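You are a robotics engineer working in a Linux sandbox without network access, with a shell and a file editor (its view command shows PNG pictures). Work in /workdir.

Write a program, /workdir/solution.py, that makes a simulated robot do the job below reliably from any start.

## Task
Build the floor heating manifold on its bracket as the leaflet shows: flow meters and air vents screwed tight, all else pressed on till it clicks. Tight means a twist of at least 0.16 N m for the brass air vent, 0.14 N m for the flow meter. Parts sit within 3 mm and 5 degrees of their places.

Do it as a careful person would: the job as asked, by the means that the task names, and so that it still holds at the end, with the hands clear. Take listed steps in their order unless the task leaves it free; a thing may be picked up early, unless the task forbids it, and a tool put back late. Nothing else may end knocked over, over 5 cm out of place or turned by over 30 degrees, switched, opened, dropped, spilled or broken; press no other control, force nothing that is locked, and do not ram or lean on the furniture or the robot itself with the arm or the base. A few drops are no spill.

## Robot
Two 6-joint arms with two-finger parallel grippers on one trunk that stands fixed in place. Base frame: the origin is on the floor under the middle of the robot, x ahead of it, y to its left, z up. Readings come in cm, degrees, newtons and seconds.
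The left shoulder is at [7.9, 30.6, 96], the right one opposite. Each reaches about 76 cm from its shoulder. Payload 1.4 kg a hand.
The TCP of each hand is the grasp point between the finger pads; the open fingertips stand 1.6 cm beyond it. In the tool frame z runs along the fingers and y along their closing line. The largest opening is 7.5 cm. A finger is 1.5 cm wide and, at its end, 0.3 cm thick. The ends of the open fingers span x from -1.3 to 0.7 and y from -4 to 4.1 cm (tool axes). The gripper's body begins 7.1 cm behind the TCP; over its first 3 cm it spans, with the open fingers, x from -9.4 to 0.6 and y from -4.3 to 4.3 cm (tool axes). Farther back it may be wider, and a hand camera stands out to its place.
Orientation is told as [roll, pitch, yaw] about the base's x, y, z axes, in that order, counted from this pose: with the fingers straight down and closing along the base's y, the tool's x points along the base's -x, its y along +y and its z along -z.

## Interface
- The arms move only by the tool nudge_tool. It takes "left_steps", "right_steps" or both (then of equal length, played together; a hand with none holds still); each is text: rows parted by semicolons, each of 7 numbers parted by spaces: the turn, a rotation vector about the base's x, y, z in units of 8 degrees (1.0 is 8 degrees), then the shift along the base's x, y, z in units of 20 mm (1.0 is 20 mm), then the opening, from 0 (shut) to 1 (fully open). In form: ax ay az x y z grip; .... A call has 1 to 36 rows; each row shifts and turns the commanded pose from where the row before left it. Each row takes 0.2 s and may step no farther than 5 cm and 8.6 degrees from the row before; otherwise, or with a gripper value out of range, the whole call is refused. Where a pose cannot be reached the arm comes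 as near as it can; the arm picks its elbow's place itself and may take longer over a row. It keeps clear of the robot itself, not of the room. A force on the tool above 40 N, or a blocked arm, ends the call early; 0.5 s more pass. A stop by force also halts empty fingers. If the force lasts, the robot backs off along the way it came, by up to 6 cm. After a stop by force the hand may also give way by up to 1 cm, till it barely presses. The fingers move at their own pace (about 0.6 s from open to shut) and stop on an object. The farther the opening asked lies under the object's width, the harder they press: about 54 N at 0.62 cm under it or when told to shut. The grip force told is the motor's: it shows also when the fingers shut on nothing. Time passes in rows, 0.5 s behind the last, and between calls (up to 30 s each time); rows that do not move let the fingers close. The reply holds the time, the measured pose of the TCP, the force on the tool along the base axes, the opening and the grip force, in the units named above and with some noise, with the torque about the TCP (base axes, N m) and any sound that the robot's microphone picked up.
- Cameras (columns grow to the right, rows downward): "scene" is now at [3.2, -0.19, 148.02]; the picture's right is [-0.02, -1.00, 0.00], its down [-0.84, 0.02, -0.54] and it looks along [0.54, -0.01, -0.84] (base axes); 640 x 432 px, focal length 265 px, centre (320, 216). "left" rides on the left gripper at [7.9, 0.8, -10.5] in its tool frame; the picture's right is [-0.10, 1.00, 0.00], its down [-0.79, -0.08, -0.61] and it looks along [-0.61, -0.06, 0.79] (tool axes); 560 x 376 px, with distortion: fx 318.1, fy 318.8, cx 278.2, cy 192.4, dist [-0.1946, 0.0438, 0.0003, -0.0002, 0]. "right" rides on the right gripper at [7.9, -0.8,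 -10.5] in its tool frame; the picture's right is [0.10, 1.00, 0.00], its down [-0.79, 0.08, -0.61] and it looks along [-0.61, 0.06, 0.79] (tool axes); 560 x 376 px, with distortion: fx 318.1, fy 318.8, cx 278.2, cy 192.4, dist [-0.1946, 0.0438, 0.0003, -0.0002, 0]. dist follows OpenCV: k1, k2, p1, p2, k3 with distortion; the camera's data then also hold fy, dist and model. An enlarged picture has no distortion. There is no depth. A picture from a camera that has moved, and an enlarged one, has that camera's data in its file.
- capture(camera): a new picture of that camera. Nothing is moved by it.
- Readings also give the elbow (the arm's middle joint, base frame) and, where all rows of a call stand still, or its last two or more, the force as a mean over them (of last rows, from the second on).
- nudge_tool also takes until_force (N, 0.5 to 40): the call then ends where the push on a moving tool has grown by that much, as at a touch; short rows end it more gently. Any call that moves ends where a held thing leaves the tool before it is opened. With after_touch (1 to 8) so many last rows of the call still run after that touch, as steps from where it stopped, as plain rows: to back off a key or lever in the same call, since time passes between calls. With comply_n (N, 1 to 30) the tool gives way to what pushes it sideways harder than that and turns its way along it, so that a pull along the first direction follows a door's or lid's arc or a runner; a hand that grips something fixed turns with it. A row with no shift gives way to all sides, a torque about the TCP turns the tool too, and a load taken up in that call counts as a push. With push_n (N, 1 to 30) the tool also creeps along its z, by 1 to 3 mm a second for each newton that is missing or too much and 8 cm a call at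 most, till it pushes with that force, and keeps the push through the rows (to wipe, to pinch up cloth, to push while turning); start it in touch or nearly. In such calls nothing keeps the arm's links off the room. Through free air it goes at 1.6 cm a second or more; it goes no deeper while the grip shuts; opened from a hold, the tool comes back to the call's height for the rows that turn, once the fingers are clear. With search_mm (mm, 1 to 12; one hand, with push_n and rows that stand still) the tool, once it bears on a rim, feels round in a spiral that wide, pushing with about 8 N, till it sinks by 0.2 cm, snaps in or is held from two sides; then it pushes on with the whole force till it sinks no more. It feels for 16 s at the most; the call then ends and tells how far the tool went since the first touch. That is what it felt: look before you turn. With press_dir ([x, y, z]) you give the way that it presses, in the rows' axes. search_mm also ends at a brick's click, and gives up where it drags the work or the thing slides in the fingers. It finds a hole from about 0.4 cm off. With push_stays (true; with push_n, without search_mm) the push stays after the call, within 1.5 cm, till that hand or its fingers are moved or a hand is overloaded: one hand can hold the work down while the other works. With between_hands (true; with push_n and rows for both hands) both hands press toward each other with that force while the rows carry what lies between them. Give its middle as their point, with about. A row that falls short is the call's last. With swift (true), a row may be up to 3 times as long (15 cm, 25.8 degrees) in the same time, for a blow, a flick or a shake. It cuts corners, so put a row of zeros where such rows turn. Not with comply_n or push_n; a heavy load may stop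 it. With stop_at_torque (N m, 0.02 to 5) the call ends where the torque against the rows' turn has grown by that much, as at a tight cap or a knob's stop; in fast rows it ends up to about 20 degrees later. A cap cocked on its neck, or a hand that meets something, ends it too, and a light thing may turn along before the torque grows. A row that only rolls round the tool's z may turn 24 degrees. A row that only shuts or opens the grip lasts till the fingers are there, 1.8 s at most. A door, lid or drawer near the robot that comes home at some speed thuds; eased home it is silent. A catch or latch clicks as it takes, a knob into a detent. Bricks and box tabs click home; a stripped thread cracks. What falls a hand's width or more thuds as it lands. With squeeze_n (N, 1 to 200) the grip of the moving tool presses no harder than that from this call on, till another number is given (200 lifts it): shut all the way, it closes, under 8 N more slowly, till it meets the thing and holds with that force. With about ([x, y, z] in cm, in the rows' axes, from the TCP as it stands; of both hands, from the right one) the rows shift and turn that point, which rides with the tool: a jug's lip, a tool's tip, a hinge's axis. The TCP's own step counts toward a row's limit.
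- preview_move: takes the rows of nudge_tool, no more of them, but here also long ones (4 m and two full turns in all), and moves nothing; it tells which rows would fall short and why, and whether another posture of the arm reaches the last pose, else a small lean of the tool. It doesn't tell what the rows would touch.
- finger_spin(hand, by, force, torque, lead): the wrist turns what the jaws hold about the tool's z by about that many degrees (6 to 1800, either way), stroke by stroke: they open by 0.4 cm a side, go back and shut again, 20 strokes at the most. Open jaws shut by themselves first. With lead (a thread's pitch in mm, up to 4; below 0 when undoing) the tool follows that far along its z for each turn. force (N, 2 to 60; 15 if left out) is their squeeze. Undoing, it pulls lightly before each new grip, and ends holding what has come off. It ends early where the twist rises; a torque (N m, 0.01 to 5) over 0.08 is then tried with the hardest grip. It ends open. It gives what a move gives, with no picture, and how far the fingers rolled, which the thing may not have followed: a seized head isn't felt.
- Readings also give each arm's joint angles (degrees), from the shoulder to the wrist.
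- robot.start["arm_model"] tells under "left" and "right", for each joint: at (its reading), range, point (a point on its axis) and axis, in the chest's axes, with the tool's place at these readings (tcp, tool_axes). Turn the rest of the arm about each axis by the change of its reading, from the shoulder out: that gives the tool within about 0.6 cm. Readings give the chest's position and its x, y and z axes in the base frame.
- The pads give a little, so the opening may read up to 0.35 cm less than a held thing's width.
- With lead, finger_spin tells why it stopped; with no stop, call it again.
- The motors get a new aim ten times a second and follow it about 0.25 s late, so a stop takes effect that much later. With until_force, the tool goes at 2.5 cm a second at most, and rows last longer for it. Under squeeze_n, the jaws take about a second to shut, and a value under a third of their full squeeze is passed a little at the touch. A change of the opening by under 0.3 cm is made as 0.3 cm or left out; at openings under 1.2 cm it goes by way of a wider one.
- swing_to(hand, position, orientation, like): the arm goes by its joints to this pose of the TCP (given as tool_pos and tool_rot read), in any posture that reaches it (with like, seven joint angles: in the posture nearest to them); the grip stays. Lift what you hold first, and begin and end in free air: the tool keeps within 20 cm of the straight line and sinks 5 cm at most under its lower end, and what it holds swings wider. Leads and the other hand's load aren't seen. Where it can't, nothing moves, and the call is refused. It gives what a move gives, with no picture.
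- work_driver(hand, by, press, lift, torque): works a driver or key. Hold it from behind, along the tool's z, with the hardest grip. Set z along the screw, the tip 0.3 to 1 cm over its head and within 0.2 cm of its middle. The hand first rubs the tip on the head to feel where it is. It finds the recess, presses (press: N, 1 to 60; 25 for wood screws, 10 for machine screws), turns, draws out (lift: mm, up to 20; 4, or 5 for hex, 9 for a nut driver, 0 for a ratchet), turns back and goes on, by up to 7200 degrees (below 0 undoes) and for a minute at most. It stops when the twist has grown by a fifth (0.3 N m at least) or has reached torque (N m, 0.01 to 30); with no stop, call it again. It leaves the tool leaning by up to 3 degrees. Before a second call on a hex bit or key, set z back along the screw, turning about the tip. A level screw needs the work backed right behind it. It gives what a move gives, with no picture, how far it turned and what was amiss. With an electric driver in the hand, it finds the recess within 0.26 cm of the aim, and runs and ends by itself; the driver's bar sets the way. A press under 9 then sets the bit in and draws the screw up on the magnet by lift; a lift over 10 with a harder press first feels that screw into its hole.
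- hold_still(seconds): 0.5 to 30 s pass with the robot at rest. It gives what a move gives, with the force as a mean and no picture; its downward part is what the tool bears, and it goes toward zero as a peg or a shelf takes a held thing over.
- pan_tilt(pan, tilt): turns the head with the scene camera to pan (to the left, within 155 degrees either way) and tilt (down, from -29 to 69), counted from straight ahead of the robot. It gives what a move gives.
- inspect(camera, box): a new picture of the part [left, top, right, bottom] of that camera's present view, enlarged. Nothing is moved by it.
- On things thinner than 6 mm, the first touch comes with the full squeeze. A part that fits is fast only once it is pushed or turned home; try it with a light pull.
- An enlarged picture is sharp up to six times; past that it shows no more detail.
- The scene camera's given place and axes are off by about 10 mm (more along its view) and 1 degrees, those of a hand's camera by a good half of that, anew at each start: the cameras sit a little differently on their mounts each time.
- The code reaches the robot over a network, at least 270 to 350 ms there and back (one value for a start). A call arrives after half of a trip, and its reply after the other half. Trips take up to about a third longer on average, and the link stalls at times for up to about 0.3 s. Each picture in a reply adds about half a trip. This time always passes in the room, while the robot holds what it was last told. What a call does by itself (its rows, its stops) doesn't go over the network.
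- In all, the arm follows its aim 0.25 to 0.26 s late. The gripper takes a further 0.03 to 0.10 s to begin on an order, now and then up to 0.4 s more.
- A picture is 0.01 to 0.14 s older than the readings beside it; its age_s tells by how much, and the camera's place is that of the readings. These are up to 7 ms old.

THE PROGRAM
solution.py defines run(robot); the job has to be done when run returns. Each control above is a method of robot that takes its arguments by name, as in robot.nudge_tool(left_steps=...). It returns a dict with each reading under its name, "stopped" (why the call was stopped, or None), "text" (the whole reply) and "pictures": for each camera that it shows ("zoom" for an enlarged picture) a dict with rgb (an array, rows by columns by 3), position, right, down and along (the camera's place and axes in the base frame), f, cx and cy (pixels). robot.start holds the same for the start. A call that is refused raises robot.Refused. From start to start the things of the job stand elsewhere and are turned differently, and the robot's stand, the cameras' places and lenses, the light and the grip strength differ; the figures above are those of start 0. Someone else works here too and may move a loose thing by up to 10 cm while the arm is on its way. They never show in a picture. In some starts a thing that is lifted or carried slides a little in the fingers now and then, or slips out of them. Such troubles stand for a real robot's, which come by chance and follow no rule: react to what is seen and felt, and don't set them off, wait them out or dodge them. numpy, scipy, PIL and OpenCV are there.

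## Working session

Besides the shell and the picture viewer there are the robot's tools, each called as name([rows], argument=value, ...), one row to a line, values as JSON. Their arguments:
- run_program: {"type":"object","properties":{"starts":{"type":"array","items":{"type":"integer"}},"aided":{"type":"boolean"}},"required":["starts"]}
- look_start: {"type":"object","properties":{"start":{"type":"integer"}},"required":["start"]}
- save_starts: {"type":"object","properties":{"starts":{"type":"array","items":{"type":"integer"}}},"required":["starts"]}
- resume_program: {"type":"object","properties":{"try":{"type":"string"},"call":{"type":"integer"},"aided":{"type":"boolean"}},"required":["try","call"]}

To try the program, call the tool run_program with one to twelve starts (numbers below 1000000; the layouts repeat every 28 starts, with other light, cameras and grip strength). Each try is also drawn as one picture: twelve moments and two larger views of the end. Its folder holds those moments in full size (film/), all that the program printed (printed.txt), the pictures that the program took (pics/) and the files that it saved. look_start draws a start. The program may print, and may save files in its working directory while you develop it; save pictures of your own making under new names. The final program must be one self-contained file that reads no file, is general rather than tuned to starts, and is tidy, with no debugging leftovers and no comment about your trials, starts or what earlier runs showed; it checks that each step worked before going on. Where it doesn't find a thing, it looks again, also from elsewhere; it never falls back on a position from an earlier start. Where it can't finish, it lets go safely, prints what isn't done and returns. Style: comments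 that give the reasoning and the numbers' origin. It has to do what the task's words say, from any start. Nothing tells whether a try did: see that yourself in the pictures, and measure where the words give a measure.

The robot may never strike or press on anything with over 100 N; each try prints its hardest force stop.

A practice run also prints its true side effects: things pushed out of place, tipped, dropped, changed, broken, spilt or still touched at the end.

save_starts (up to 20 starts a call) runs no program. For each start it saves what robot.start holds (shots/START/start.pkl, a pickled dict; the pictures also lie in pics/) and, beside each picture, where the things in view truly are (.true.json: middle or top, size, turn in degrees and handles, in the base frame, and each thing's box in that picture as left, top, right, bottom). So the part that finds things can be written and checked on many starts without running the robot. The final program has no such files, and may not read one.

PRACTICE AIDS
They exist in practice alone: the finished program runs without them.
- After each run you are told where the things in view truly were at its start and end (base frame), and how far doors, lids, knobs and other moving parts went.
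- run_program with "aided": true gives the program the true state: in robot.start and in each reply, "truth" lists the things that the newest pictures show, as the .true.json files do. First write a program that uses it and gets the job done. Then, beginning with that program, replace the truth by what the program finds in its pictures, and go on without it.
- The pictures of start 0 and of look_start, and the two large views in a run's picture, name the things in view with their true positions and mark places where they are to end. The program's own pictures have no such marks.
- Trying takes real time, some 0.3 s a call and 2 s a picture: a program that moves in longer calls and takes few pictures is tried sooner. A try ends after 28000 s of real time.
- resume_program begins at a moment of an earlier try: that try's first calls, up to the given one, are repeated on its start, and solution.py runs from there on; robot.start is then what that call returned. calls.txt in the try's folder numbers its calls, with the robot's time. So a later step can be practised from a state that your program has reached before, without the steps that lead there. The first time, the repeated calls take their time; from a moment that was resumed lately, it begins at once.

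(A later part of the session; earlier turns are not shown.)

```bash
cd /workdir; cat src/00_base.py src/10_shape.py src/20_view.py
```

```text
from collections import namedtuple
from contextlib import suppress
from functools import cache
from itertools import product

import cv2
import numpy as np
from scipy.spatial import ConvexHull, cKDTree
from scipy.spatial.transform import Rotation

UP = np.array([0.0, 0.0, 1.0])
FINGERS_DOWN = np.diag([-1.0, 1.0, -1.0])       # the tool's axes at roll = pitch = yaw = 0


# ---------------------------------------------------------------- poses (4 x 4, cm and degrees)

def rot(vector):
    """The rotation by a rotation vector in degrees."""
    return cv2.Rodrigues(np.radians(np.asarray(vector, float)))[0]


def rotvec(R):
    return np.degrees(Rotation.from_matrix(R).as_rotvec())


def pose(position=(0, 0, 0), R=None):
    T = np.eye(4)
    T[:3, 3] = position
    if R is not None:
        T[:3, :3] = R
    return T


def flat(position, yaw=0.0):
    return pose(position, rot([0, 0, yaw]))


def inv(T):
    return pose(-T[:3, :3].T @ T[:3, 3], T[:3, :3].T)


def carry(T, points):
    return np.asarray(points, float) @ T[:3, :3].T + T[:3, 3]


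def nudged(T, step, about=None):
    """T turned by step[3:] about a point (its own origin if none is given) and shifted by step[:3]."""
    about = T[:3, 3] if about is None else np.asarray(about, float)
    R = rot(step[3:])
    return pose(about - R @ about + step[:3], R) @ T


def lifted(T, height):
    return pose(height * UP) @ T


def gap(goal, T):
    """The step for nudged() that takes T to goal."""
    return np.r_[goal[:3, 3] - T[:3, 3], rotvec(goal[:3, :3] @ T[:3, :3].T)]


def norm(v):
    return float(np.linalg.norm(v))


def unit(v):
    return np.asarray(v, float) / np.linalg.norm(v, axis=-1, keepdims=True)


def yaw_of(T):
    return float(np.degrees(np.arctan2(T[1, 0], T[0, 0])))


def lean_of(T):
    return float(np.degrees(np.arccos(np.clip(T[2, 2], -1, 1))))


def wrap(angle):
    return (angle + 180.0) % 360.0 - 180.0


def attitude(azimuth, tilt):
    """Tool axes with a level closing line, the fingers raised by tilt from straight down toward azimuth."""
    return rot([0, 0, azimuth]) @ rot([0, -tilt, 0]) @ FINGERS_DOWN


# ---------------------------------------------------------------- shapes: visible edges and solid bodies

class Shape:
    """Edges and coloured spots to look for in pictures, and convex solids that hide them and block the hand."""

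    def __init__(self):
        self.lines, self.rings, self.cones, self.rods = [], [], [], []
        self.solids, self.corners, self.spots = [], [], {}
        self.slab = 0                           # so many of its first solids are slabs on which other things may lie

    def solid(self, corners):
        corners = np.asarray(corners, float)
        self.corners.append(corners)
        self.solids.append(np.unique(ConvexHull(corners).equations.round(7), axis=0))

    def outline(self, corners, closed=True):
        corners = np.asarray(corners, float)
        ends = np.roll(corners, -1, axis=0)
        self.lines += list(zip(corners, ends))[:len(corners) - (not closed)]

    def box(self, xs, ys, zs, edges='top sides bottom'):
        level = [[(xs[i], ys[j], z) for i, j in ((0, 0), (0, 1), (1, 1), (1, 0))] for z in zs]
        self.solid(level[0] + level[1])
        if 'bottom' in edges:
            self.outline(level[0])
        if 'top' in edges:
            self.outline(level[1])
        if 'sides' in edges:
            self.lines += [(np.array(a, float), np.array(b, float)) for a, b in zip(*level)]

    def beam(self, size, radius, ys):
        """A square beam along y that stands on z = 0, with its long edges rounded."""
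        inner, section = size / 2 - radius, []
        for quarter, (x, z) in enumerate(((1, 1), (-1, 1), (-1, -1), (1, -1))):
            self.rods.append((x * inner, size / 2 + z * inner, radius, ys))
            section += [(x * inner + radius * np.cos(a), size / 2 + z * inner + radius * np.sin(a))
                        for a in (quarter + np.arange(4) / 3) * np.pi / 2]
        self.solid([(x, y, z) for x, z in section for y in ys])

    def ring(self, radius, z, at=(0, 0), faces=None):
        """A circular edge. If it is rounded, give the (outward, upward) normals of its two faces: it then shows
        only where one of them is turned away."""
        self.rings.append((at[0], at[1], z, radius, faces))

    def paint(self, colour, point, normal=UP):
        self.spots.setdefault(colour, []).append(np.r_[point, normal])

    def paint_round(self, colour, radius, z, normal, at=(0, 0)):
        """Spots all round; normal is given as (outward, upward)."""
        for a in np.arange(12) * np.pi / 6:
            out = np.array([np.cos(a), np.sin(a), 0])
            self.paint(colour, np.r_[at, z] + radius * out, normal[0] * out + normal[1] * UP)

    def lathe(self, profile, at=(0, 0), rings=None, rounded=()):
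        """A turned body from (radius, z) pairs; rings names the pairs that show as edges (all if None)."""
        turn = np.arange(20) * np.pi / 10
        out = np.c_[np.cos(turn), np.sin(turn)]
        normals = unit(np.diff([(0, profile[0][1]), *profile, (0, profile[-1][1])], axis=0)[:, ::-1] * [1, -1])
        for i, (r, z) in enumerate(profile):
            if rings is None or i in rings or i in rounded:
                self.ring(r, z, at, normals[i:i + 2] if i in rounded else None)
        for (r0, z0), (r1, z1) in zip(profile, profile[1:]):
            if z1 > z0:
                self.cones.append((at[0], at[1], z0, r0, z1, r1))
                self.solid([(*(at + r * way), z) for r, z in ((r0, z0), (r1, z1)) for way in out])
                if r0 != r1:                    # upright planes round a chamfer keep distance() true beside it
                    self.solids[-1] = np.vstack([self.solids[-1], np.c_[out, 0 * turn, -out @ at - max(r0, r1)]])

    def edges(self, eye, step):
        """Points along all edges as seen from eye, with their tangents and the number of their curve."""
        lines, curves = list(self.lines), []
        for x, y, z0, r0, z1, r1 in self.cones:
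            slope = (r1 - r0) / (z1 - z0)
            cosine = (r0 + slope * (eye[2] - z0)) / max(np.hypot(eye[0] - x, eye[1] - y), 1e-6)
            if abs(cosine) < 1 and z1 - z0 > 0.25:
                for side in (-1, 1):
                    a = np.arctan2(eye[1] - y, eye[0] - x) + side * np.arccos(cosine)
                    lines.append([np.array([x + r * np.cos(a), y + r * np.sin(a), z])
                                  for r, z in ((r0, z0), (r1, z1))])
        for (x, z, r, ys), side in product(self.rods, (-1, 1)):
            a = np.arctan2(eye[2] - z, eye[0] - x) + side * np.arccos(r / max(np.hypot(eye[0] - x, eye[2] - z), r))
            lines.append([np.array([x + r * np.cos(a), y, z + r * np.sin(a)]) for y in ys])
        for a, b in lines:
            n = max(2, int(norm(b - a) / step))
            share = (np.arange(n)[:, None] + 0.5) / n
            curves.append((a + share * (b - a), np.tile(unit(b - a), (n, 1))))
        for x, y, z, r, faces in self.rings:
            n = max(10, int(2 * np.pi * r / step))
            a = np.arctan2(y - eye[1], x - eye[0]) + (np.arange(n) + 0.5) * 2 * np.pi / n
            if faces is not None:
                outward = (eye[0] - x) * np.cos(a) + (eye[1] - y) * np.sin(a) - r
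                a = a[np.prod([out * outward + up * (eye[2] - z) for out, up in faces], axis=0) < 0]
            curves.append((np.c_[x + r * np.cos(a), y + r * np.sin(a), 0 * a + z], np.c_[-np.sin(a), np.cos(a), 0 * a]))
        return (np.vstack([c[0] for c in curves]), np.vstack([c[1] for c in curves]),
                np.concatenate([np.full(len(c[0]), i) for i, c in enumerate(curves)]))

    def hides(self, points, eye, grow=-0.02):
        """Which points lie behind a solid, seen from eye (all in this shape's frame)."""
        hidden = np.zeros(len(points), bool)
        rays = eye - points
        lengths = np.einsum('ij,ij->i', rays, rays)
        for planes, corners in zip(self.solids, self.corners):
            middle = corners.mean(0)
            share = np.clip(np.einsum('ij,ij->i', middle - points, rays) / lengths, 0, 1)
            reach = np.linalg.norm(corners - middle, axis=1).max() + 2 * abs(grow)
            near = ~hidden & (np.linalg.norm(points + share[:, None] * rays - middle, axis=1) < reach)
            if near.any():
                outside = points[near] @ planes[:, :3].T + planes[:, 3] - grow
                rate = rays[near] @ planes[:, :3].T
                cut = -outside / np.where(np.abs(rate) < 1e-9, 1e-9, rate)
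                enter = np.where(rate <= -1e-9, cut, 0).max(1)
                leave = np.where(rate > -1e-9, cut, 1).min(1)
                hidden[near] = leave > enter
        return hidden

    @cache
    def bounds(self):
        points = np.vstack(self.corners)
        return points.min(0), points.max(0)

    def middle(self, T=np.eye(4)):
        return carry(T, np.mean(self.bounds(), axis=0))

    def size(self):
        return np.ptp(self.bounds(), axis=0).max()

    def large(self):
        return self.size() > 10

    def colour(self):
        return next(iter(self.spots))

    def heart(self):
        """The middle of its main colour."""
        return np.mean(self.spots[self.colour()], axis=0)[:3]

    @cache
    def hull(self):
        """Points on the solids, a centimetre or less apart along their outer edges."""
        points = np.vstack(self.corners)
        outer = points[ConvexHull(points).vertices]
        if not self.large():
            return outer
        return np.vstack([np.linspace(p, p * [1, 0, 1], 16) for p in outer] + [points[::3]])

    def distance(self, points):
        """About how far each point lies outside the solids (negative within)."""
        return np.min([(points @ planes[:, :3].T + planes[:, 3]).max(1) for planes in self.solids], axis=0)


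# ---------------------------------------------------------------- pictures, and fitting shapes to them

class View:
    """One picture with its lens; read is the camera's pose as the robot tells it."""

    def __init__(self, picture):
        self.rgb = np.asarray(picture['rgb'])
        self.height, self.width = self.rgb.shape[:2]
        axes = np.array([picture['right'], picture['down'], picture['along']], float).T
        self.read = pose(picture['position'], Rotation.from_matrix(axes).as_matrix())
        self.focal = np.array([picture['f'], picture.get('fy', picture['f'])], float)
        # The told centre counts from the picture's corner, pixel indices from the first pixel's middle.
        self.centre = np.array([picture['cx'], picture['cy']], float) - 0.5
        self.dist = np.array(picture['dist'], float) if 'dist' in picture else None
        self.smooth = cv2.GaussianBlur(self.rgb.astype(np.float32), (0, 0), 0.8)

    def project(self, points):
        """Pixels of points given in the camera's frame."""
        xy = points[..., :2] / np.maximum(points[..., 2:], 0.1)
        if self.dist is not None:
            k1, k2, p1, p2, k3 = self.dist
            x, y = xy[..., 0], xy[..., 1]
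            r2 = x * x + y * y
            k = 1 + r2 * (k1 + r2 * (k2 + r2 * k3))
            xy = np.stack([x * k + 2 * p1 * x * y + p2 * (r2 + 2 * x * x),
                           y * k + p1 * (r2 + 2 * y * y) + 2 * p2 * x * y], -1)
        return xy * self.focal + self.centre

    def rays(self, pixels):
        """Directions in the camera's frame through these pixels."""
        xy = (np.asarray(pixels, float).reshape(-1, 2) - self.centre) / self.focal
        if self.dist is not None:
            xy = cv2.undistortPoints(xy[:, None], np.eye(3), self.dist)[:, 0]
        return np.c_[xy, np.ones(len(xy))]

    def box_round(self, point, width):
        """The part of the picture that is about so many cm wide round a point in the camera's frame."""
        whole = np.array([self.width, self.height])
        size = whole * min(width * self.focal[0] / point[2] / self.width, 1)
        corner = np.clip(self.project(point) - size / 2, 0, whole - size)
        return [int(v) for v in (*corner, *(corner + size))]

    def grain(self, blur):
        """At each pixel the direction of the edge there (cosine and sine of twice its angle), faded where weak."""
        image = cv2.GaussianBlur(self.smooth, (0, 0), blur)
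        level = image.mean(2, keepdims=True) + 25
        gx, gy = (cv2.Sobel(image, cv2.CV_32F, *d, scale=0.125) / level for d in ((1, 0), (0, 1)))
        power = (gx * gx + gy * gy).sum(2) + (0.06 / blur) ** 2
        return np.dstack([(gx * gx - gy * gy).sum(2) / power, 2 * (gx * gy).sum(2) / power]).astype(np.float32)

    def inside(self, pixels, margin=2):
        return np.all((pixels > margin) & (pixels < np.array([self.width, self.height]) - 1 - margin), axis=-1)

    def sample(self, image, pixels):
        pixels = np.asarray(pixels, np.float32)
        return cv2.remap(image, pixels[..., 0], pixels[..., 1], cv2.INTER_LINEAR,
                         borderMode=cv2.BORDER_REPLICATE)


class Trace:
    """The edge points of one shape that a view can see."""

    def __init__(self, view, shape, in_camera, covers=(), spacing=4.0):
        """in_camera is the shape's pose in the camera's frame; covers holds (shape, such a pose, margin)."""
        self.view = view
        eye = inv(in_camera)[:3, 3]
        middle = np.vstack(shape.corners).mean(0)
        points, tangents, curve = shape.edges(eye, spacing * norm(eye - middle) / view.focal[0])
        seen = carry(in_camera, points)
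        keep = (seen[:, 2] > 2) & view.inside(view.project(seen), 3)
        keep[keep] = ~shape.hides(points[keep], eye)
        for cover, cover_pose, margin in covers:
            back = inv(cover_pose)
            keep[keep] = ~cover.hides(carry(back, seen[keep]), back[:3, 3], margin)
        self.points, self.tangents, self.curve = points[keep], tangents[keep], curve[keep]
        # Where edges crowd together, as on circles seen from the side, they share one vote.
        pixels = self.pixels(in_camera)
        self.votes = 1 / cKDTree(pixels).query_ball_point(pixels, 0.7 * spacing, return_length=True)
        if len(self) and not shape.large():
            # So do those of one direction: else long rims would outvote the short flanks that tell a part's distance.
            normals = self.normals(in_camera)
            votes = self.votes / ((normals @ normals.T) ** 4 @ self.votes)
            self.votes = votes * self.votes.sum() / votes.sum()

    def __len__(self):
        return len(self.points)

    def pixels(self, in_camera):
        return self.view.project(carry(in_camera, self.points))

    def normals(self, in_camera):
        along = self.view.project(carry(in_camera, self.points + 0.01 * self.tangents)) - self.pixels(in_camera)
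        return unit(along[:, ::-1] * [1, -1] + 1e-12)

    def snap(self, in_camera, reach):
        """For each point the nearest clear edge across its curve: pixel, normal and a weight from 0 to 1."""
        pixels, normals = self.pixels(in_camera), self.normals(in_camera)
        offsets = np.arange(-reach - 1.5, reach + 1.6, 0.5)
        across = pixels[:, None] + offsets[None, :, None] * normals[:, None]
        along = normals[:, None, ::-1] * [1, -1]
        colour = sum(self.view.sample(self.view.smooth, across + s * along) for s in (-1.3, 0, 1.3)) / 3
        # Neighbours on one curve share their evidence, which lifts faint edges out of the grain.
        shared = colour.copy()
        close = (np.diff(self.curve) == 0) & (np.linalg.norm(np.diff(pixels, axis=0), axis=1) < 8)
        both = np.r_[False, close] & np.r_[close, False]
        shared[both] = (np.roll(colour, 1, 0)[both] + 2 * colour[both] + np.roll(colour, -1, 0)[both]) / 4
        # Contrast relative to brightness, so that dark and bright edges count alike.
        slope = (shared[:, 2:] - shared[:, :-2]) / (shared[:, 1:-1].mean(2, keepdims=True) + 25)
        strength = np.linalg.norm(slope, axis=2)
        offsets = offsets[2:-2]
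        left, middle, right = strength[:, :-2], strength[:, 1:-1], strength[:, 2:]
        merit = np.where((middle >= left) & (middle > right), middle / (middle + 0.08), 0)
        best = np.argmax(merit * np.exp(-0.7 * (offsets / reach) ** 2), axis=1)
        rows = np.arange(len(best))
        a, b, c = left[rows, best], middle[rows, best], right[rows, best]
        shift = offsets[best] + 0.5 * np.clip(0.5 * (a - c) / np.minimum(a - 2 * b + c, -1e-9), -0.5, 0.5)
        weight = np.where(merit[rows, best] > 0, b * b / (b * b + 0.035 ** 2), 0)
        return pixels + shift[:, None] * normals, normals, weight


class Sight:
    """A shape expected in a view; place(x) gives its pose in the camera's frame for the unknowns x."""

    def __init__(self, view, shape, place, covers=()):
        self.view, self.shape, self.place, self.covers = view, shape, place, covers

    def trace(self, x, spacing=4.0):
        covers = self.covers(x) if callable(self.covers) else self.covers
        return Trace(self.view, self.shape, self.place(x), covers, spacing)

    def slopes(self, trace, x, sigma):
        """The trace's pixels, and how they move for one sigma of each unknown."""
        pixels = trace.pixels(self.place(x))
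        moved = [trace.pixels(self.place(x + 1e-3 * step)) for step in np.diag(sigma)]
        return pixels, (np.stack(moved, -1) - pixels[..., None]) / 1e-3


class Fit:
    """The unknowns x (zero give or take sigma) that lay the sights' edges on those of the pictures."""

    def __init__(self, sights, sigma, search=True):
        self.sights, self.sigma = sights, np.asarray(sigma, float)
        starts, reach = self.search() if search else ([np.zeros(len(sigma))], 5.0)
        tried = [self.refine(x, [reach, 0.7 * reach, 0.5 * reach]) for x in starts] if len(starts) > 1 else []
        x = max(tried, key=lambda t: t[1] - 0.004 * norm(t[0] / self.sigma) ** 2)[0] if tried else starts[0]
        reaches = [r for r in (reach, 0.7 * reach) if r > 4 and not tried] + [4, 3, 2.5, 2, 2]
        self.x, self.support, self.count, self.cov = self.refine(x, reaches)

    def search(self, span=2.6, budget=40000):
        """Scores a grid over the prior, finest where the edges move most; gives its best distinct peaks."""
        zero = np.zeros(len(self.sigma))
        traces = [(sight, sight.trace(zero)) for sight in self.sights]
        thin = max(1, sum(trace.votes.sum() for _, trace in traces) / 160)
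        terms = []
        for sight, trace in traces:
            if len(trace):
                pixels, slopes = sight.slopes(trace, zero, self.sigma)
                some = np.unique(np.cumsum(trace.votes) // thin, return_index=True)[1]
                terms.append((sight.view, pixels[some], slopes[some], trace.normals(sight.place(zero))[some]))
        if not terms:
            return [zero], 5.0
        across = np.vstack([np.einsum('ni,nik->nk', normals, slopes) for _, _, slopes, normals in terms])
        power, axes = np.linalg.eigh(across.T @ across / len(across))
        swing, pitch = np.sqrt(np.maximum(power, 1e-9)), 1.5
        while np.prod(2 * np.floor(span * swing / pitch + 0.5) + 1) > budget:
            pitch *= 1.1
        ticks = [np.arange(-n, n + 1) * pitch / s for s, n in zip(swing, np.floor(span * swing / pitch + 0.5))]
        grid = np.stack(np.meshgrid(*ticks, indexing='ij'), -1).reshape(-1, len(swing))
        grid = grid[np.linalg.norm(grid, axis=1) < span + 1.0]
        units = (grid @ axes.T).astype(np.float32)
        score = np.zeros(len(grid))
        for view, pixels, slopes, normals in terms:
            field = view.grain(max(1.0, 0.8 * pitch))
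            nx, ny = normals.T
            along = np.c_[nx * nx - ny * ny, 2 * nx * ny].astype(np.float32).ravel()
            for i in range(0, len(grid), 8000):
                at = (units[i:i + 8000] @ slopes.reshape(-1, len(swing)).T.astype(np.float32)
                      + pixels.ravel().astype(np.float32)).reshape(-1, len(pixels), 2)
                score[i:i + 8000] += cv2.remap(field, at, None, cv2.INTER_NEAREST).reshape(len(at), -1) @ along
        score = score / len(across) - 0.003 * (grid ** 2).sum(1)
        starts, best = [], score.max()
        while len(starts) < 4 and score.max() >= best - 0.3 * abs(best):
            k = np.argmax(score)
            starts.append(units[k] * self.sigma)
            score[np.linalg.norm((grid - grid[k]) * swing, axis=1) < 2.2 * pitch] = -np.inf
        return starts, max(5.0, 2.2 * pitch)

    def refine(self, x, reaches):
        """Gauss-Newton on snapped edges; also gives the share of the edges found, their number and x's covariance."""
        x = np.array(x, float)
        for turn, reach in enumerate(reaches):
            if turn % 3 == 0:
                traces = [(sight, sight.trace(x)) for sight in self.sights]
            rows, misses, weights, votes, noise = [np.zeros((0, len(x)))], [[]], [[]], [[]], [[]]
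            for sight, trace in traces:
                if len(trace):
                    in_camera = sight.place(x)
                    found, normals, weight = trace.snap(in_camera, reach)
                    pixels, slopes = sight.slopes(trace, x, self.sigma)
                    rows.append(np.einsum('ni,nik->nk', normals, slopes))
                    misses.append(np.einsum('ni,ni->n', normals, found - pixels))
                    weights.append(weight * trace.votes)
                    votes.append(trace.votes)
                    # The models are good to about 0.3 mm, which is more pixels the closer the view.
                    noise.append(np.hypot(0.8, 0.03 * sight.view.focal[0] / carry(in_camera, trace.points)[:, 2]))
            rows, misses, weights, votes, noise = np.vstack(rows), *map(np.concatenate, (misses, weights, votes, noise))
            step = np.zeros(len(x))
            for _ in range(3):
                trust = weights / (1 + ((misses - rows @ step) / (0.5 * reach)) ** 2) ** 2 / noise ** 2
                information = rows.T @ (rows * trust[:, None]) + np.eye(len(x))
                step = np.linalg.solve(information, rows.T @ (trust * misses) - x / self.sigma)
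            x = x + step * self.sigma
        hits = weights * np.exp(-0.5 * ((misses - rows @ step) / np.maximum(1.0, 0.4 * noise)) ** 2)
        return x, hits.sum() / max(votes.sum(), 1), len(hits), np.linalg.inv(information) * np.outer(self.sigma, self.sigma)
```

```bash
cd /workdir; cat src/25_models.py src/28_find.py
```

```text
# ---------------------------------------------------------------- the kit and the hands, measured from enlarged pictures

TABLE = 74.0                                    # the table's top
REACH = (25.0, -75.0), (77.0, 75.0)             # the corners of the area on it that the arms can work in
BOARD = 1.2                                     # the thickness of the bracket's board
BLOCK = 2.2                                     # the height of the drilled block with the small parts
RIBS = 2.6                                      # the height of the rest on which the bars are delivered
RAILS = {'blue': (0.0, 0.0, 4.5), 'red': (10.0, 0.0, 8.5)}      # each rail's middle, on the bracket
PORTS = (5.5, 0.0, -5.5)                        # the three circuits along a bar, from the left
POCKET, VENT_PORT = 11.8, -11.8                 # the thermometer's and the vent's places along a bar
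BODY = 3.2                                      # a bar's body is this square


def bracket_shape():
    """Origin on the table under the blue rail's middle, x toward the red rail."""
    shape = Shape()
    shape.box((-4.5, 14.5), (-16, 16), (0, BOARD), 'top')
    shape.slab = 1
    for x in (-3, 13):
        for y in (-14.5, 14.5):
            shape.ring(0.38, BOARD, (x, y))
    for colour, (x, _, z) in RAILS.items():
        shape.box((x - 2, x + 2), (-9.4, 9.4), (z - 0.36, z), 'top bottom')
        for y in PORTS:
            shape.ring(1.04, z, (x, y))
        for ys in ((7.8, 9.4), (-7.8, -9.4)):
            shape.box((x - 1.96, x + 1.96), ys, (BOARD, z - 0.36), 'sides bottom')
            for side in (-1, 1):
                clip = [[(x + side * a, y, z + b) for a, b in ((1.67, 0), (1.67, 1.7), (1.93, 2.2), (2.05, 2.2), (2.05, 0))]
                        for y in ys]
                shape.solid(clip[0] + clip[1])
                shape.paint(colour, (x + side * 1.86 - 0.2, np.mean(ys), z + 1.2), (-1, 0, 0))
                for face in clip:
                    shape.outline(face, closed=False)
                for i in (0, 3, 4):
                    shape.outline([clip[0][i], clip[1][i]], closed=False)
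    return shape


def bar_shape(colour):
    """Origin under the body's middle, y toward the big nut."""
    shape, half = Shape(), BODY / 2
    shape.beam(BODY, 0.5, (-13.5, 13.5))
    for y in (-9.0, -8.2, 8.2, 9.0):
        shape.outline([(-half + 0.5, y, BODY), (half - 0.5, y, BODY)], closed=False)
        for x in (-half, half):
            shape.outline([(x, y, 0.5), (x, y, BODY - 0.5)], closed=False)
    for y, across, roll in product((-8.6, 8.6), (-0.8, 0.8), range(0, 360, 90)):
        shape.paint(colour, rot([0, roll, 0]) @ [across, y, half] + half * UP, rot([0, roll, 0]) @ UP)
    for y in PORTS + (VENT_PORT,):
        shape.paint_round('brass', 1.0, BODY + (1.6 if colour == 'blue' and y in PORTS else 0.9), (0, 1), (0, y))
    shape.paint_round('brass', 0.82, BODY + 1.3, (1, 0), (0, POCKET))
    for y in PORTS:
        shape.paint_round('brass', 0.92, -0.9, (1, 0), (0, y))
    for y, across, roll in product((14.5, 15.0, 15.5), (-0.4, 0.4), range(30, 360, 60)):
        shape.paint('brass', rot([0, roll, 0]) @ [across, y, 1.52] + half * UP, rot([0, roll, 0]) @ UP)
    for y in (VENT_PORT,) + (PORTS if colour == 'red' else ()):
        shape.lathe([(1.28, BODY), (1.28, BODY + 0.82), (1.2, BODY + 0.9)], (0, y))
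        shape.ring(0.9, BODY + 0.9, (0, y))
    for y in PORTS if colour == 'blue' else ():
        shape.lathe([(1.65, BODY + 0.25), (1.65, BODY + 0.45), (1.33, BODY + 0.45), (1.33, BODY + 1.45), (1.21, BODY + 1.6)],
                    (0, y), rings=(3, 4))
    for y in PORTS:
        shape.lathe([(0.75, -1.8), (0.91, -1.63), (0.91, 0)], (0, y), rings=(1,))
    shape.lathe([(0.81, BODY), (0.81, BODY + 2.1)], (0, POCKET))
    shape.ring(0.5, BODY + 2.1, (0, POCKET))
    nut, plug = ([[(r * np.sin(a), y, half + r * np.cos(a)) for a in np.arange(6) * np.pi / 3] for y in ys]
                 for r, ys in ((1.75, (13.9, 16.15)), (1.25, (-13.5, -14.75))))
    shape.solid(nut[0] + nut[1])
    shape.solid(plug[0] + plug[1])
    for face in nut:
        shape.outline(face)
    for edge in zip(*nut):
        shape.outline(edge, closed=False)
    return shape


def turned_shape(profile, rings, colours, marks=(), rounded=()):
    """A small part from (radius, height above its foot) pairs. Of these, rings show as edges; marks are further
    circles on it. colours holds (colour, radius, height, normal) of bands of spots, its main colour first."""
    shape = Shape()
    shape.lathe(profile, rings=rings, rounded=rounded)
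    for radius, z in marks:
        shape.ring(radius, z)
    for band in colours:
        shape.paint_round(*band)
    return shape


def dial_shape(colour):
    return turned_shape([(0.3, 0), (0.3, 2.0), (1.85, 2.0), (2.0, 2.17), (2.0, 3.12), (1.85, 3.3)], (0,),
                        [(colour, 2.0, 2.6, SIDE), (colour, 1.2, 2.0, UNDER), ('white', 1.3, 3.3, TOP)],
                        [(1.68, 3.3)], rounded=(2, 3, 4, 5))


def slab_shape(length, width, bottom, top):
    shape = Shape()
    shape.box((-length / 2, length / 2), (-width / 2, width / 2), (bottom, top))
    shape.slab = 1
    return shape


def block_shape():
    shape = slab_shape(17.5, 18, 0, BLOCK)
    for x, y in product((-3, 3), (-7.5, -3, 0, 3, 7.5)):
        shape.paint('wood', (x, y, BLOCK))
    return shape


def rest_shape():
    """A board with two ribs, across which the bars lie."""
    shape = slab_shape(15, 22, 0, 0.8)
    for ys in ((8.0, 9.6), (-8.0, -9.6)):
        shape.box((-7.5, 7.5), ys, (0.8, RIBS))
    shape.slab = 3
    return shape


def trunk_shape():
    """The robot's own body below its shoulders, as preview_move tells it."""
    shape = Shape()
    shape.box((-20, 17.5), (-46, 46), (0, 85))
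    return shape


SIDE, TOP, UNDER = (1, 0), (0, 1), (0, -1)
SHAPES = {
    'bracket': bracket_shape(),
    'table': slab_shape(200, 200, -50, 0),
    'trunk': trunk_shape(),
    'block': block_shape(),
    'rest': rest_shape(),
    'blue bar': bar_shape('blue'),
    'red bar': bar_shape('red'),
    'flow meter': turned_shape(
        [(0.78, 0), (0.78, 0.8), (1.27, 0.8), (1.27, 2.48), (1.18, 2.58), (0.8, 2.58), (0.8, 6.22), (0.58, 6.42)], (0, 2, 5),
        [('black', 1.27, 1.3, SIDE), ('black', 1.27, 2.1, SIDE), ('black', 1.05, 2.6, TOP),
         ('grey', 0.8, 4.5, SIDE), ('grey', 0.8, 5.7, SIDE), ('brass', 0.35, 0, UNDER)], rounded=(3, 4, 6, 7)),
    'air vent': turned_shape(
        [(0.78, 0), (0.78, 0.8), (1.21, 0.8), (1.21, 1.8), (1.6, 1.8), (1.65, 1.94), (1.65, 4.8), (1.44, 5.0),
         (0.4, 5.0), (0.4, 5.77)], (0, 8, 9),
        [('brass', 1.65, 2.3, SIDE), ('brass', 1.65, 3.3, SIDE), ('brass', 1.65, 4.3, SIDE),
         ('brass', 1.4, 1.8, UNDER), ('brass', 1.1, 5.0, TOP)], rounded=(4, 5, 6, 7)),
    'collar': turned_shape(
        [(1.68, 0.02), (1.68, 1.45), (1.65, 1.45), (1.65, 1.79)], (0, 1, 3),
        [('red', 1.68, 0.5, SIDE), ('red', 1.22, 1.8, TOP), ('red', 1.45, 0, UNDER)], [(0.78, 1.8), (1.33, 0)]),
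    'valve head': turned_shape(
        [(1.95, 0.03), (1.95, 1.29), (2.02, 1.29), (2.02, 4.78), (1.78, 5.02), (1.04, 5.02), (1.04, 5.37)], (0, 2, 5, 6),
        [('white', 2.02, 2.0, SIDE), ('white', 2.02, 3.2, SIDE), ('white', 2.02, 4.4, SIDE), ('white', 1.5, 5.02, TOP),
         ('blue', 0.6, 5.4, TOP)], [(1.42, 0)], rounded=(3, 4)),
    'blue thermometer': dial_shape('blue'),
    'red thermometer': dial_shape('red'),
}


@cache
def finger_shape(width):
    """Both fingers in the tool's frame at this opening, with the edges that the hand's camera sees."""
    shape = Shape()
    for side in (-1, 1):
        def at(points):
            return [(x, side * (width / 2 + y), z) for x, y, z in points]
        shape.outline(at([(0.58, 0.223, 1.45), (0.58, 0.7, -1.19), (0.607, 2.24, -4.95)]), closed=False)
        shape.outline(at([(0.607, 2.26, -5.25), (0.607, 2.26, -6.2)]), closed=False)
        shape.outline(at([(-0.69, 0, 1.45), (-2.05, 0.03, 0), (-4.11, 0.17, -2.3)]), closed=False)
        shape.outline(at([(0.48, 0.02, 1.6), (0.48, 0.18, 1.6)]), closed=False)
        tip = [(0.5, 0, 1.6), (0.5, 0.2, 1.6), (-0.55, 0, 1.6), (-0.55, 0.2, 1.6)]
        middle = [(0.55, 0, -1.19), (0.55, 0.66, -1.19), (-3.1, 0.1, -1.19), (-3.1, 0.3, -1.19)]
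        root = [(0.55, 0, -4.95), (0.55, 2.2, -4.95), (-8.0, 0.3, -4.6), (-8.0, 1.0, -4.6)]
        end = [(x, y, -7.1) for x in (0.55, -9.4) for y in (0, 2.2)]
        for a, b in ((tip, middle), (middle, root), (root, end)):
            shape.solid(at(a + b))
    return shape


def camera_mount(side):
    """The hand camera's pose in the tool's frame, as the robot's description gives it."""
    s = 1 if side == 'left' else -1
    axes = np.array([[-0.10 * s, 0.995, 0], [-0.787, -0.079 * s, -0.612], [-0.609, -0.061 * s, 0.791]]).T
    return pose([7.93, 0.8 * s, -10.5], Rotation.from_matrix(axes).as_matrix())


# ---------------------------------------------------------------- finding things by their colours and edges

def colour_maps(view, cast):
    """How much each pixel looks like each colour, from 0 to 1. cast is what neutral grey looks like to the camera."""
    def above(value, softness):
        return 1 / (1 + np.exp(np.clip(-value / softness, -30, 30)))

    logs = np.log((view.smooth + 4) / (cast / cast.mean()).astype(np.float32))
    red, green, blue = logs.transpose(2, 0, 1)
    chroma, light = logs.max(2) - logs.min(2), logs.max(2)
    around = cv2.medianBlur(np.clip(40 * light, 0, 255).astype(np.uint8), 91) / np.float32(40)
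    bright = light - np.median(light)
    # In these logarithms the table is greener, and wood yellower, than white or grey parts by about 0.1.
    neutral = above(0.3 - chroma, 0.05) * above(blue - green + 0.04, 0.025)
    yellow = above(green - blue - 0.5, 0.08) + above(green - blue - 0.15, 0.04) * above(bright - 0.55, 0.06)    # or glare
    return {'red': above(red - np.maximum(green, blue) - 0.5, 0.08),
            'blue': above(blue - red - 0.6, 0.07) * above(blue - green - 0.25, 0.05),
            'brass': np.minimum(yellow, 1) * above(red - green + 0.08, 0.04) * above(0.5 - red + green, 0.06),
            'green': above(green - red - 0.04, 0.02) * above(green - blue - 0.02, 0.02),
            'wood': above(red - blue - 0.1, 0.05) * above(0.6 - chroma, 0.08),
            'white': np.maximum(neutral * above(bright + 0.35, 0.1), above(0.3 - chroma, 0.05) * above(bright - 0.5, 0.1)),
            'grey': neutral * above(bright + 0.8, 0.1),
            'black': above(around - light - 0.4, 0.15) * above(0.55 - chroma, 0.08) * above(red - green + 0.1, 0.04)}


def refit(view, camera, shape, T, sigma, covers=()):
    """Fits the shape's edges to the picture from pose T on; gives the new pose and the fit."""
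    middle = shape.middle(T)
    fit = Fit([Sight(view, shape, lambda x: inv(camera) @ nudged(T, x, middle), covers)], np.maximum(sigma, 1e-3))
    return nudged(T, fit.x, middle), fit


def attitudes(shape):
    """Rotations for all the ways in which a bar or a turned part may lie, close enough for a fit to start from."""
    if shape.large():
        return [rot([0, 0, yaw]) @ rot([0, roll, 0]) for yaw in range(-30, 151, 4) for roll in range(-135, 136, 45)]
    return [rot([0, 0, yaw]) @ rot([0, lean, 0]) for lean in range(0, 181, 18)
            for yaw in np.linspace(0, 360, max(1, round(20 * np.sin(np.radians(lean)))), endpoint=False)]


def spun(T):
    """A turned part's pose, spun about its axis: x points ahead if it stands upright, and else as far down as can be."""
    yaw, lean = np.degrees(np.arctan2(T[1, 2], T[0, 2])), lean_of(T)
    return pose(T[:3, 3], rot([0, 0, yaw]) @ rot([0, lean, 0]) @ rot([0, 0, -yaw if lean < 20 else 0]))


def centred(shape, R, point):
    """The pose of a shape turned by R, with its heart at this point."""
    return pose(point, R) @ pose(-shape.heart())


def lattice(xs, ys):
    return np.array([(x, y, 0.0) for x, y in product(xs, ys)])


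class Shot:
    """A view with its camera's true pose, and what it shows apart from the things that are known."""

    def __init__(self, view, camera, cast, fingers=()):
        self.view, self.camera, self.to_camera, self.fingers = view, camera, inv(camera), list(fingers)
        self.colours, self.grain = colour_maps(view, cast), view.grain(2.0)
        self.fresh = np.ones((view.height, view.width), np.float32)
        self.explain([])

    def explain(self, things, masked=True):
        """Takes these things as known: they hide what is behind them. If masked, nothing is sought in front of them
        either, but on the slabs."""
        self.covers = [(thing.shape, self.to_camera @ thing.pose, -0.05) for thing in self.fingers + things]
        free = np.ones((self.view.height, self.view.width), np.float32)
        for shape, in_camera, _ in self.covers if masked else ():
            for corners in (carry(in_camera, corners) for corners in shape.corners[shape.slab:]):
                if corners[:, 2].min() > 2:
                    cv2.fillConvexPoly(free, cv2.convexHull(self.view.project(corners).round().astype(np.int32)), 0)
        self.free = cv2.erode(free, np.ones((5, 5)), borderValue=0)
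        return self

    def discount(self, earlier):
        """Nothing new lies where an earlier shot of the same view showed the same, with no thing known there."""
        change = np.abs(np.log((self.view.smooth + 10) / (earlier.view.smooth + 10))).max(2)
        self.fresh = np.maximum(cv2.dilate(np.clip(change / 0.15 - 1, 0, 1), np.ones((5, 5))), 1 - earlier.free)

    def margin(self, point):
        """How many pixels within the picture a point is."""
        pixel = self.view.project(carry(self.to_camera, point))
        return min(*pixel, *([self.view.width, self.view.height] - pixel))

    def bare(self, points):
        """For each point on the table, how much the picture shows the table's own green there."""
        pixels = self.pixels(np.eye(4), points, np.zeros((1, 3)))
        return (self.view.sample(self.colours['green'], pixels) * self.view.sample(self.free, pixels))[0]

    def colour_at(self, points):
        """The middling colour at those of these points that are in sight, if they are enough."""
        seen = carry(self.to_camera, points)
        pixels = self.view.project(seen)[None]
        keep = (self.view.sample(self.free, pixels)[0] > 0.5) & (seen[:, 2] > 2)
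        return np.median(self.view.sample(self.view.smooth, pixels)[0][keep], axis=0) if keep.sum() > 20 else None

    def pixels(self, T, points, shifts):
        seen = carry(self.to_camera @ T, points).astype(np.float32)
        return self.view.project(seen + (shifts @ self.camera[:3, :3]).astype(np.float32)[:, None])

    def mean(self, values, pixels):
        """The mean over those pixels that count; it falls off where these are under half of all."""
        free = self.view.sample(self.free, pixels)
        return (values * free).sum(1) / np.maximum(free.sum(1), 0.5 * free.shape[1])

    def tint(self, shape, T, shifts=np.zeros((1, 3))):
        """How well the picture's colours fit the shape at pose T, for each of these shifts of it."""
        def share(colour, points):
            pixels = self.pixels(T, points, shifts)
            return self.mean(self.view.sample(self.colours[colour], pixels) * self.view.sample(self.fresh, pixels), pixels)

        eye, score = carry(inv(T), self.camera[:3, 3] - shifts.mean(0)), np.ones(len(shifts))
        for colour, spots in shape.spots.items():
            points, normals = np.array(spots)[:, :3], np.array(spots)[:, 3:]
            facing = np.einsum('ij,ij->i', normals, unit(eye - points)) > 0.3
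            facing[facing] = ~shape.hides((points + 0.05 * normals)[facing], eye)
            least = 0.0 if colour == shape.colour() else 0.25       # only the main colour is a must
            score *= least + (1 - least) * share(colour, points[facing]) if facing.any() else 3 * least
        # A small part's main colour must end at its outline, which tells it from larger patches of that colour.
        if not shape.large():
            axes = np.linalg.svd((eye - shape.middle())[None])[2][1:]
            ways = np.array([[np.cos(a), np.sin(a)] for a in np.arange(12) * np.pi / 6]) @ axes
            score *= 1 - share(shape.colour(), shape.hull()[np.argmax(ways @ shape.hull().T, 1)] + 0.6 * ways)
        return np.sqrt(score)

    def outline(self, shape, T, shifts):
        """The same for the picture's edges."""
        amid = self.to_camera @ pose(shifts.mean(0)) @ T
        trace = Trace(self.view, shape, amid, spacing=15 if shape.large() else 7)
        if not len(trace):
            return np.zeros(len(shifts))
        pixels, (nx, ny) = self.pixels(T, trace.points, shifts), trace.normals(amid).T
        along = np.c_[nx * nx - ny * ny, 2 * nx * ny] * (trace.votes / trace.votes.mean())[:, None]
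        return np.maximum(self.mean(np.einsum('ijk,jk->ij', self.view.sample(self.grain, pixels), along), pixels), 0)

    def guesses(self, shape, rests, shifts):
        """The peaks, as (score, pose), of colours and edges over these poses of a shape and these shifts of them."""
        for rest in rests if len(shifts) else ():
            tints = self.tint(shape, rest, shifts)
            some = shifts[tints > 0.3]
            scores = tints[tints > 0.3] * self.outline(shape, rest, some) if len(some) else []
            while max(scores, default=0) > 0.05:
                best = some[np.argmax(scores)]
                yield scores.max(), pose(best) @ rest
                scores[np.linalg.norm(some - best, axis=1) < 2.5] = 0

    def sweep(self, shape, rests):
        """Guesses all over the table, tile by tile, wherever the shape's main colour is near."""
        pitch, tile = (0.5, 40) if shape.large() else (0.3, 15)
        patches = cv2.blur(self.colours[shape.colour()] * self.free * self.fresh, (7, 7)) > 0.5
        far = cv2.distanceTransform((~patches).astype(np.uint8), cv2.DIST_L2, 3)
        reach = np.linalg.norm(np.array(shape.spots[shape.colour()])[:, :3] - shape.heart(), axis=1).mean() + 0.3
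        for x, y in product(*(np.arange(low, high, tile) for low, high in zip(*REACH))):
            shifts = lattice(np.arange(x, x + tile, pitch), np.arange(y, y + tile, pitch))
            hearts = carry(self.to_camera, carry(rests[0], shape.heart()) + shifts)
            pixels = self.view.project(hearts)
            near = self.view.sample(far, pixels[None])[0] * hearts[:, 2] / self.view.focal[0] < reach
            yield from self.guesses(shape, rests, shifts[near & self.view.inside(pixels)])

    def judge(self, shape, T, sigma):
        """Fits a shape from pose T on. Gives how well edges and colours then agree, from 0 to 1, and the pose."""
        T, fit = refit(self.view, self.camera, shape, T, sigma, self.covers)
        return fit.support * self.tint(shape, T)[0], T

    def best(self, shape, guesses, count, sigma, alike=2):
        """Judges so many of the best guesses, with so many directions alike in place; gives (merit, pose), best first."""
        chosen = []
        for _, T in sorted(guesses, key=lambda guess: -guess[0]):
            close = [P for P in chosen if norm(shape.middle(P) - shape.middle(T)) < 2]
            if len(chosen) < count and len(close) < alike and all(P[:3, 2] @ T[:3, 2] < 0.85 for P in close):
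                chosen.append(T)
        return sorted((self.judge(shape, T, sigma) for T in chosen), key=lambda found: -found[0])
```

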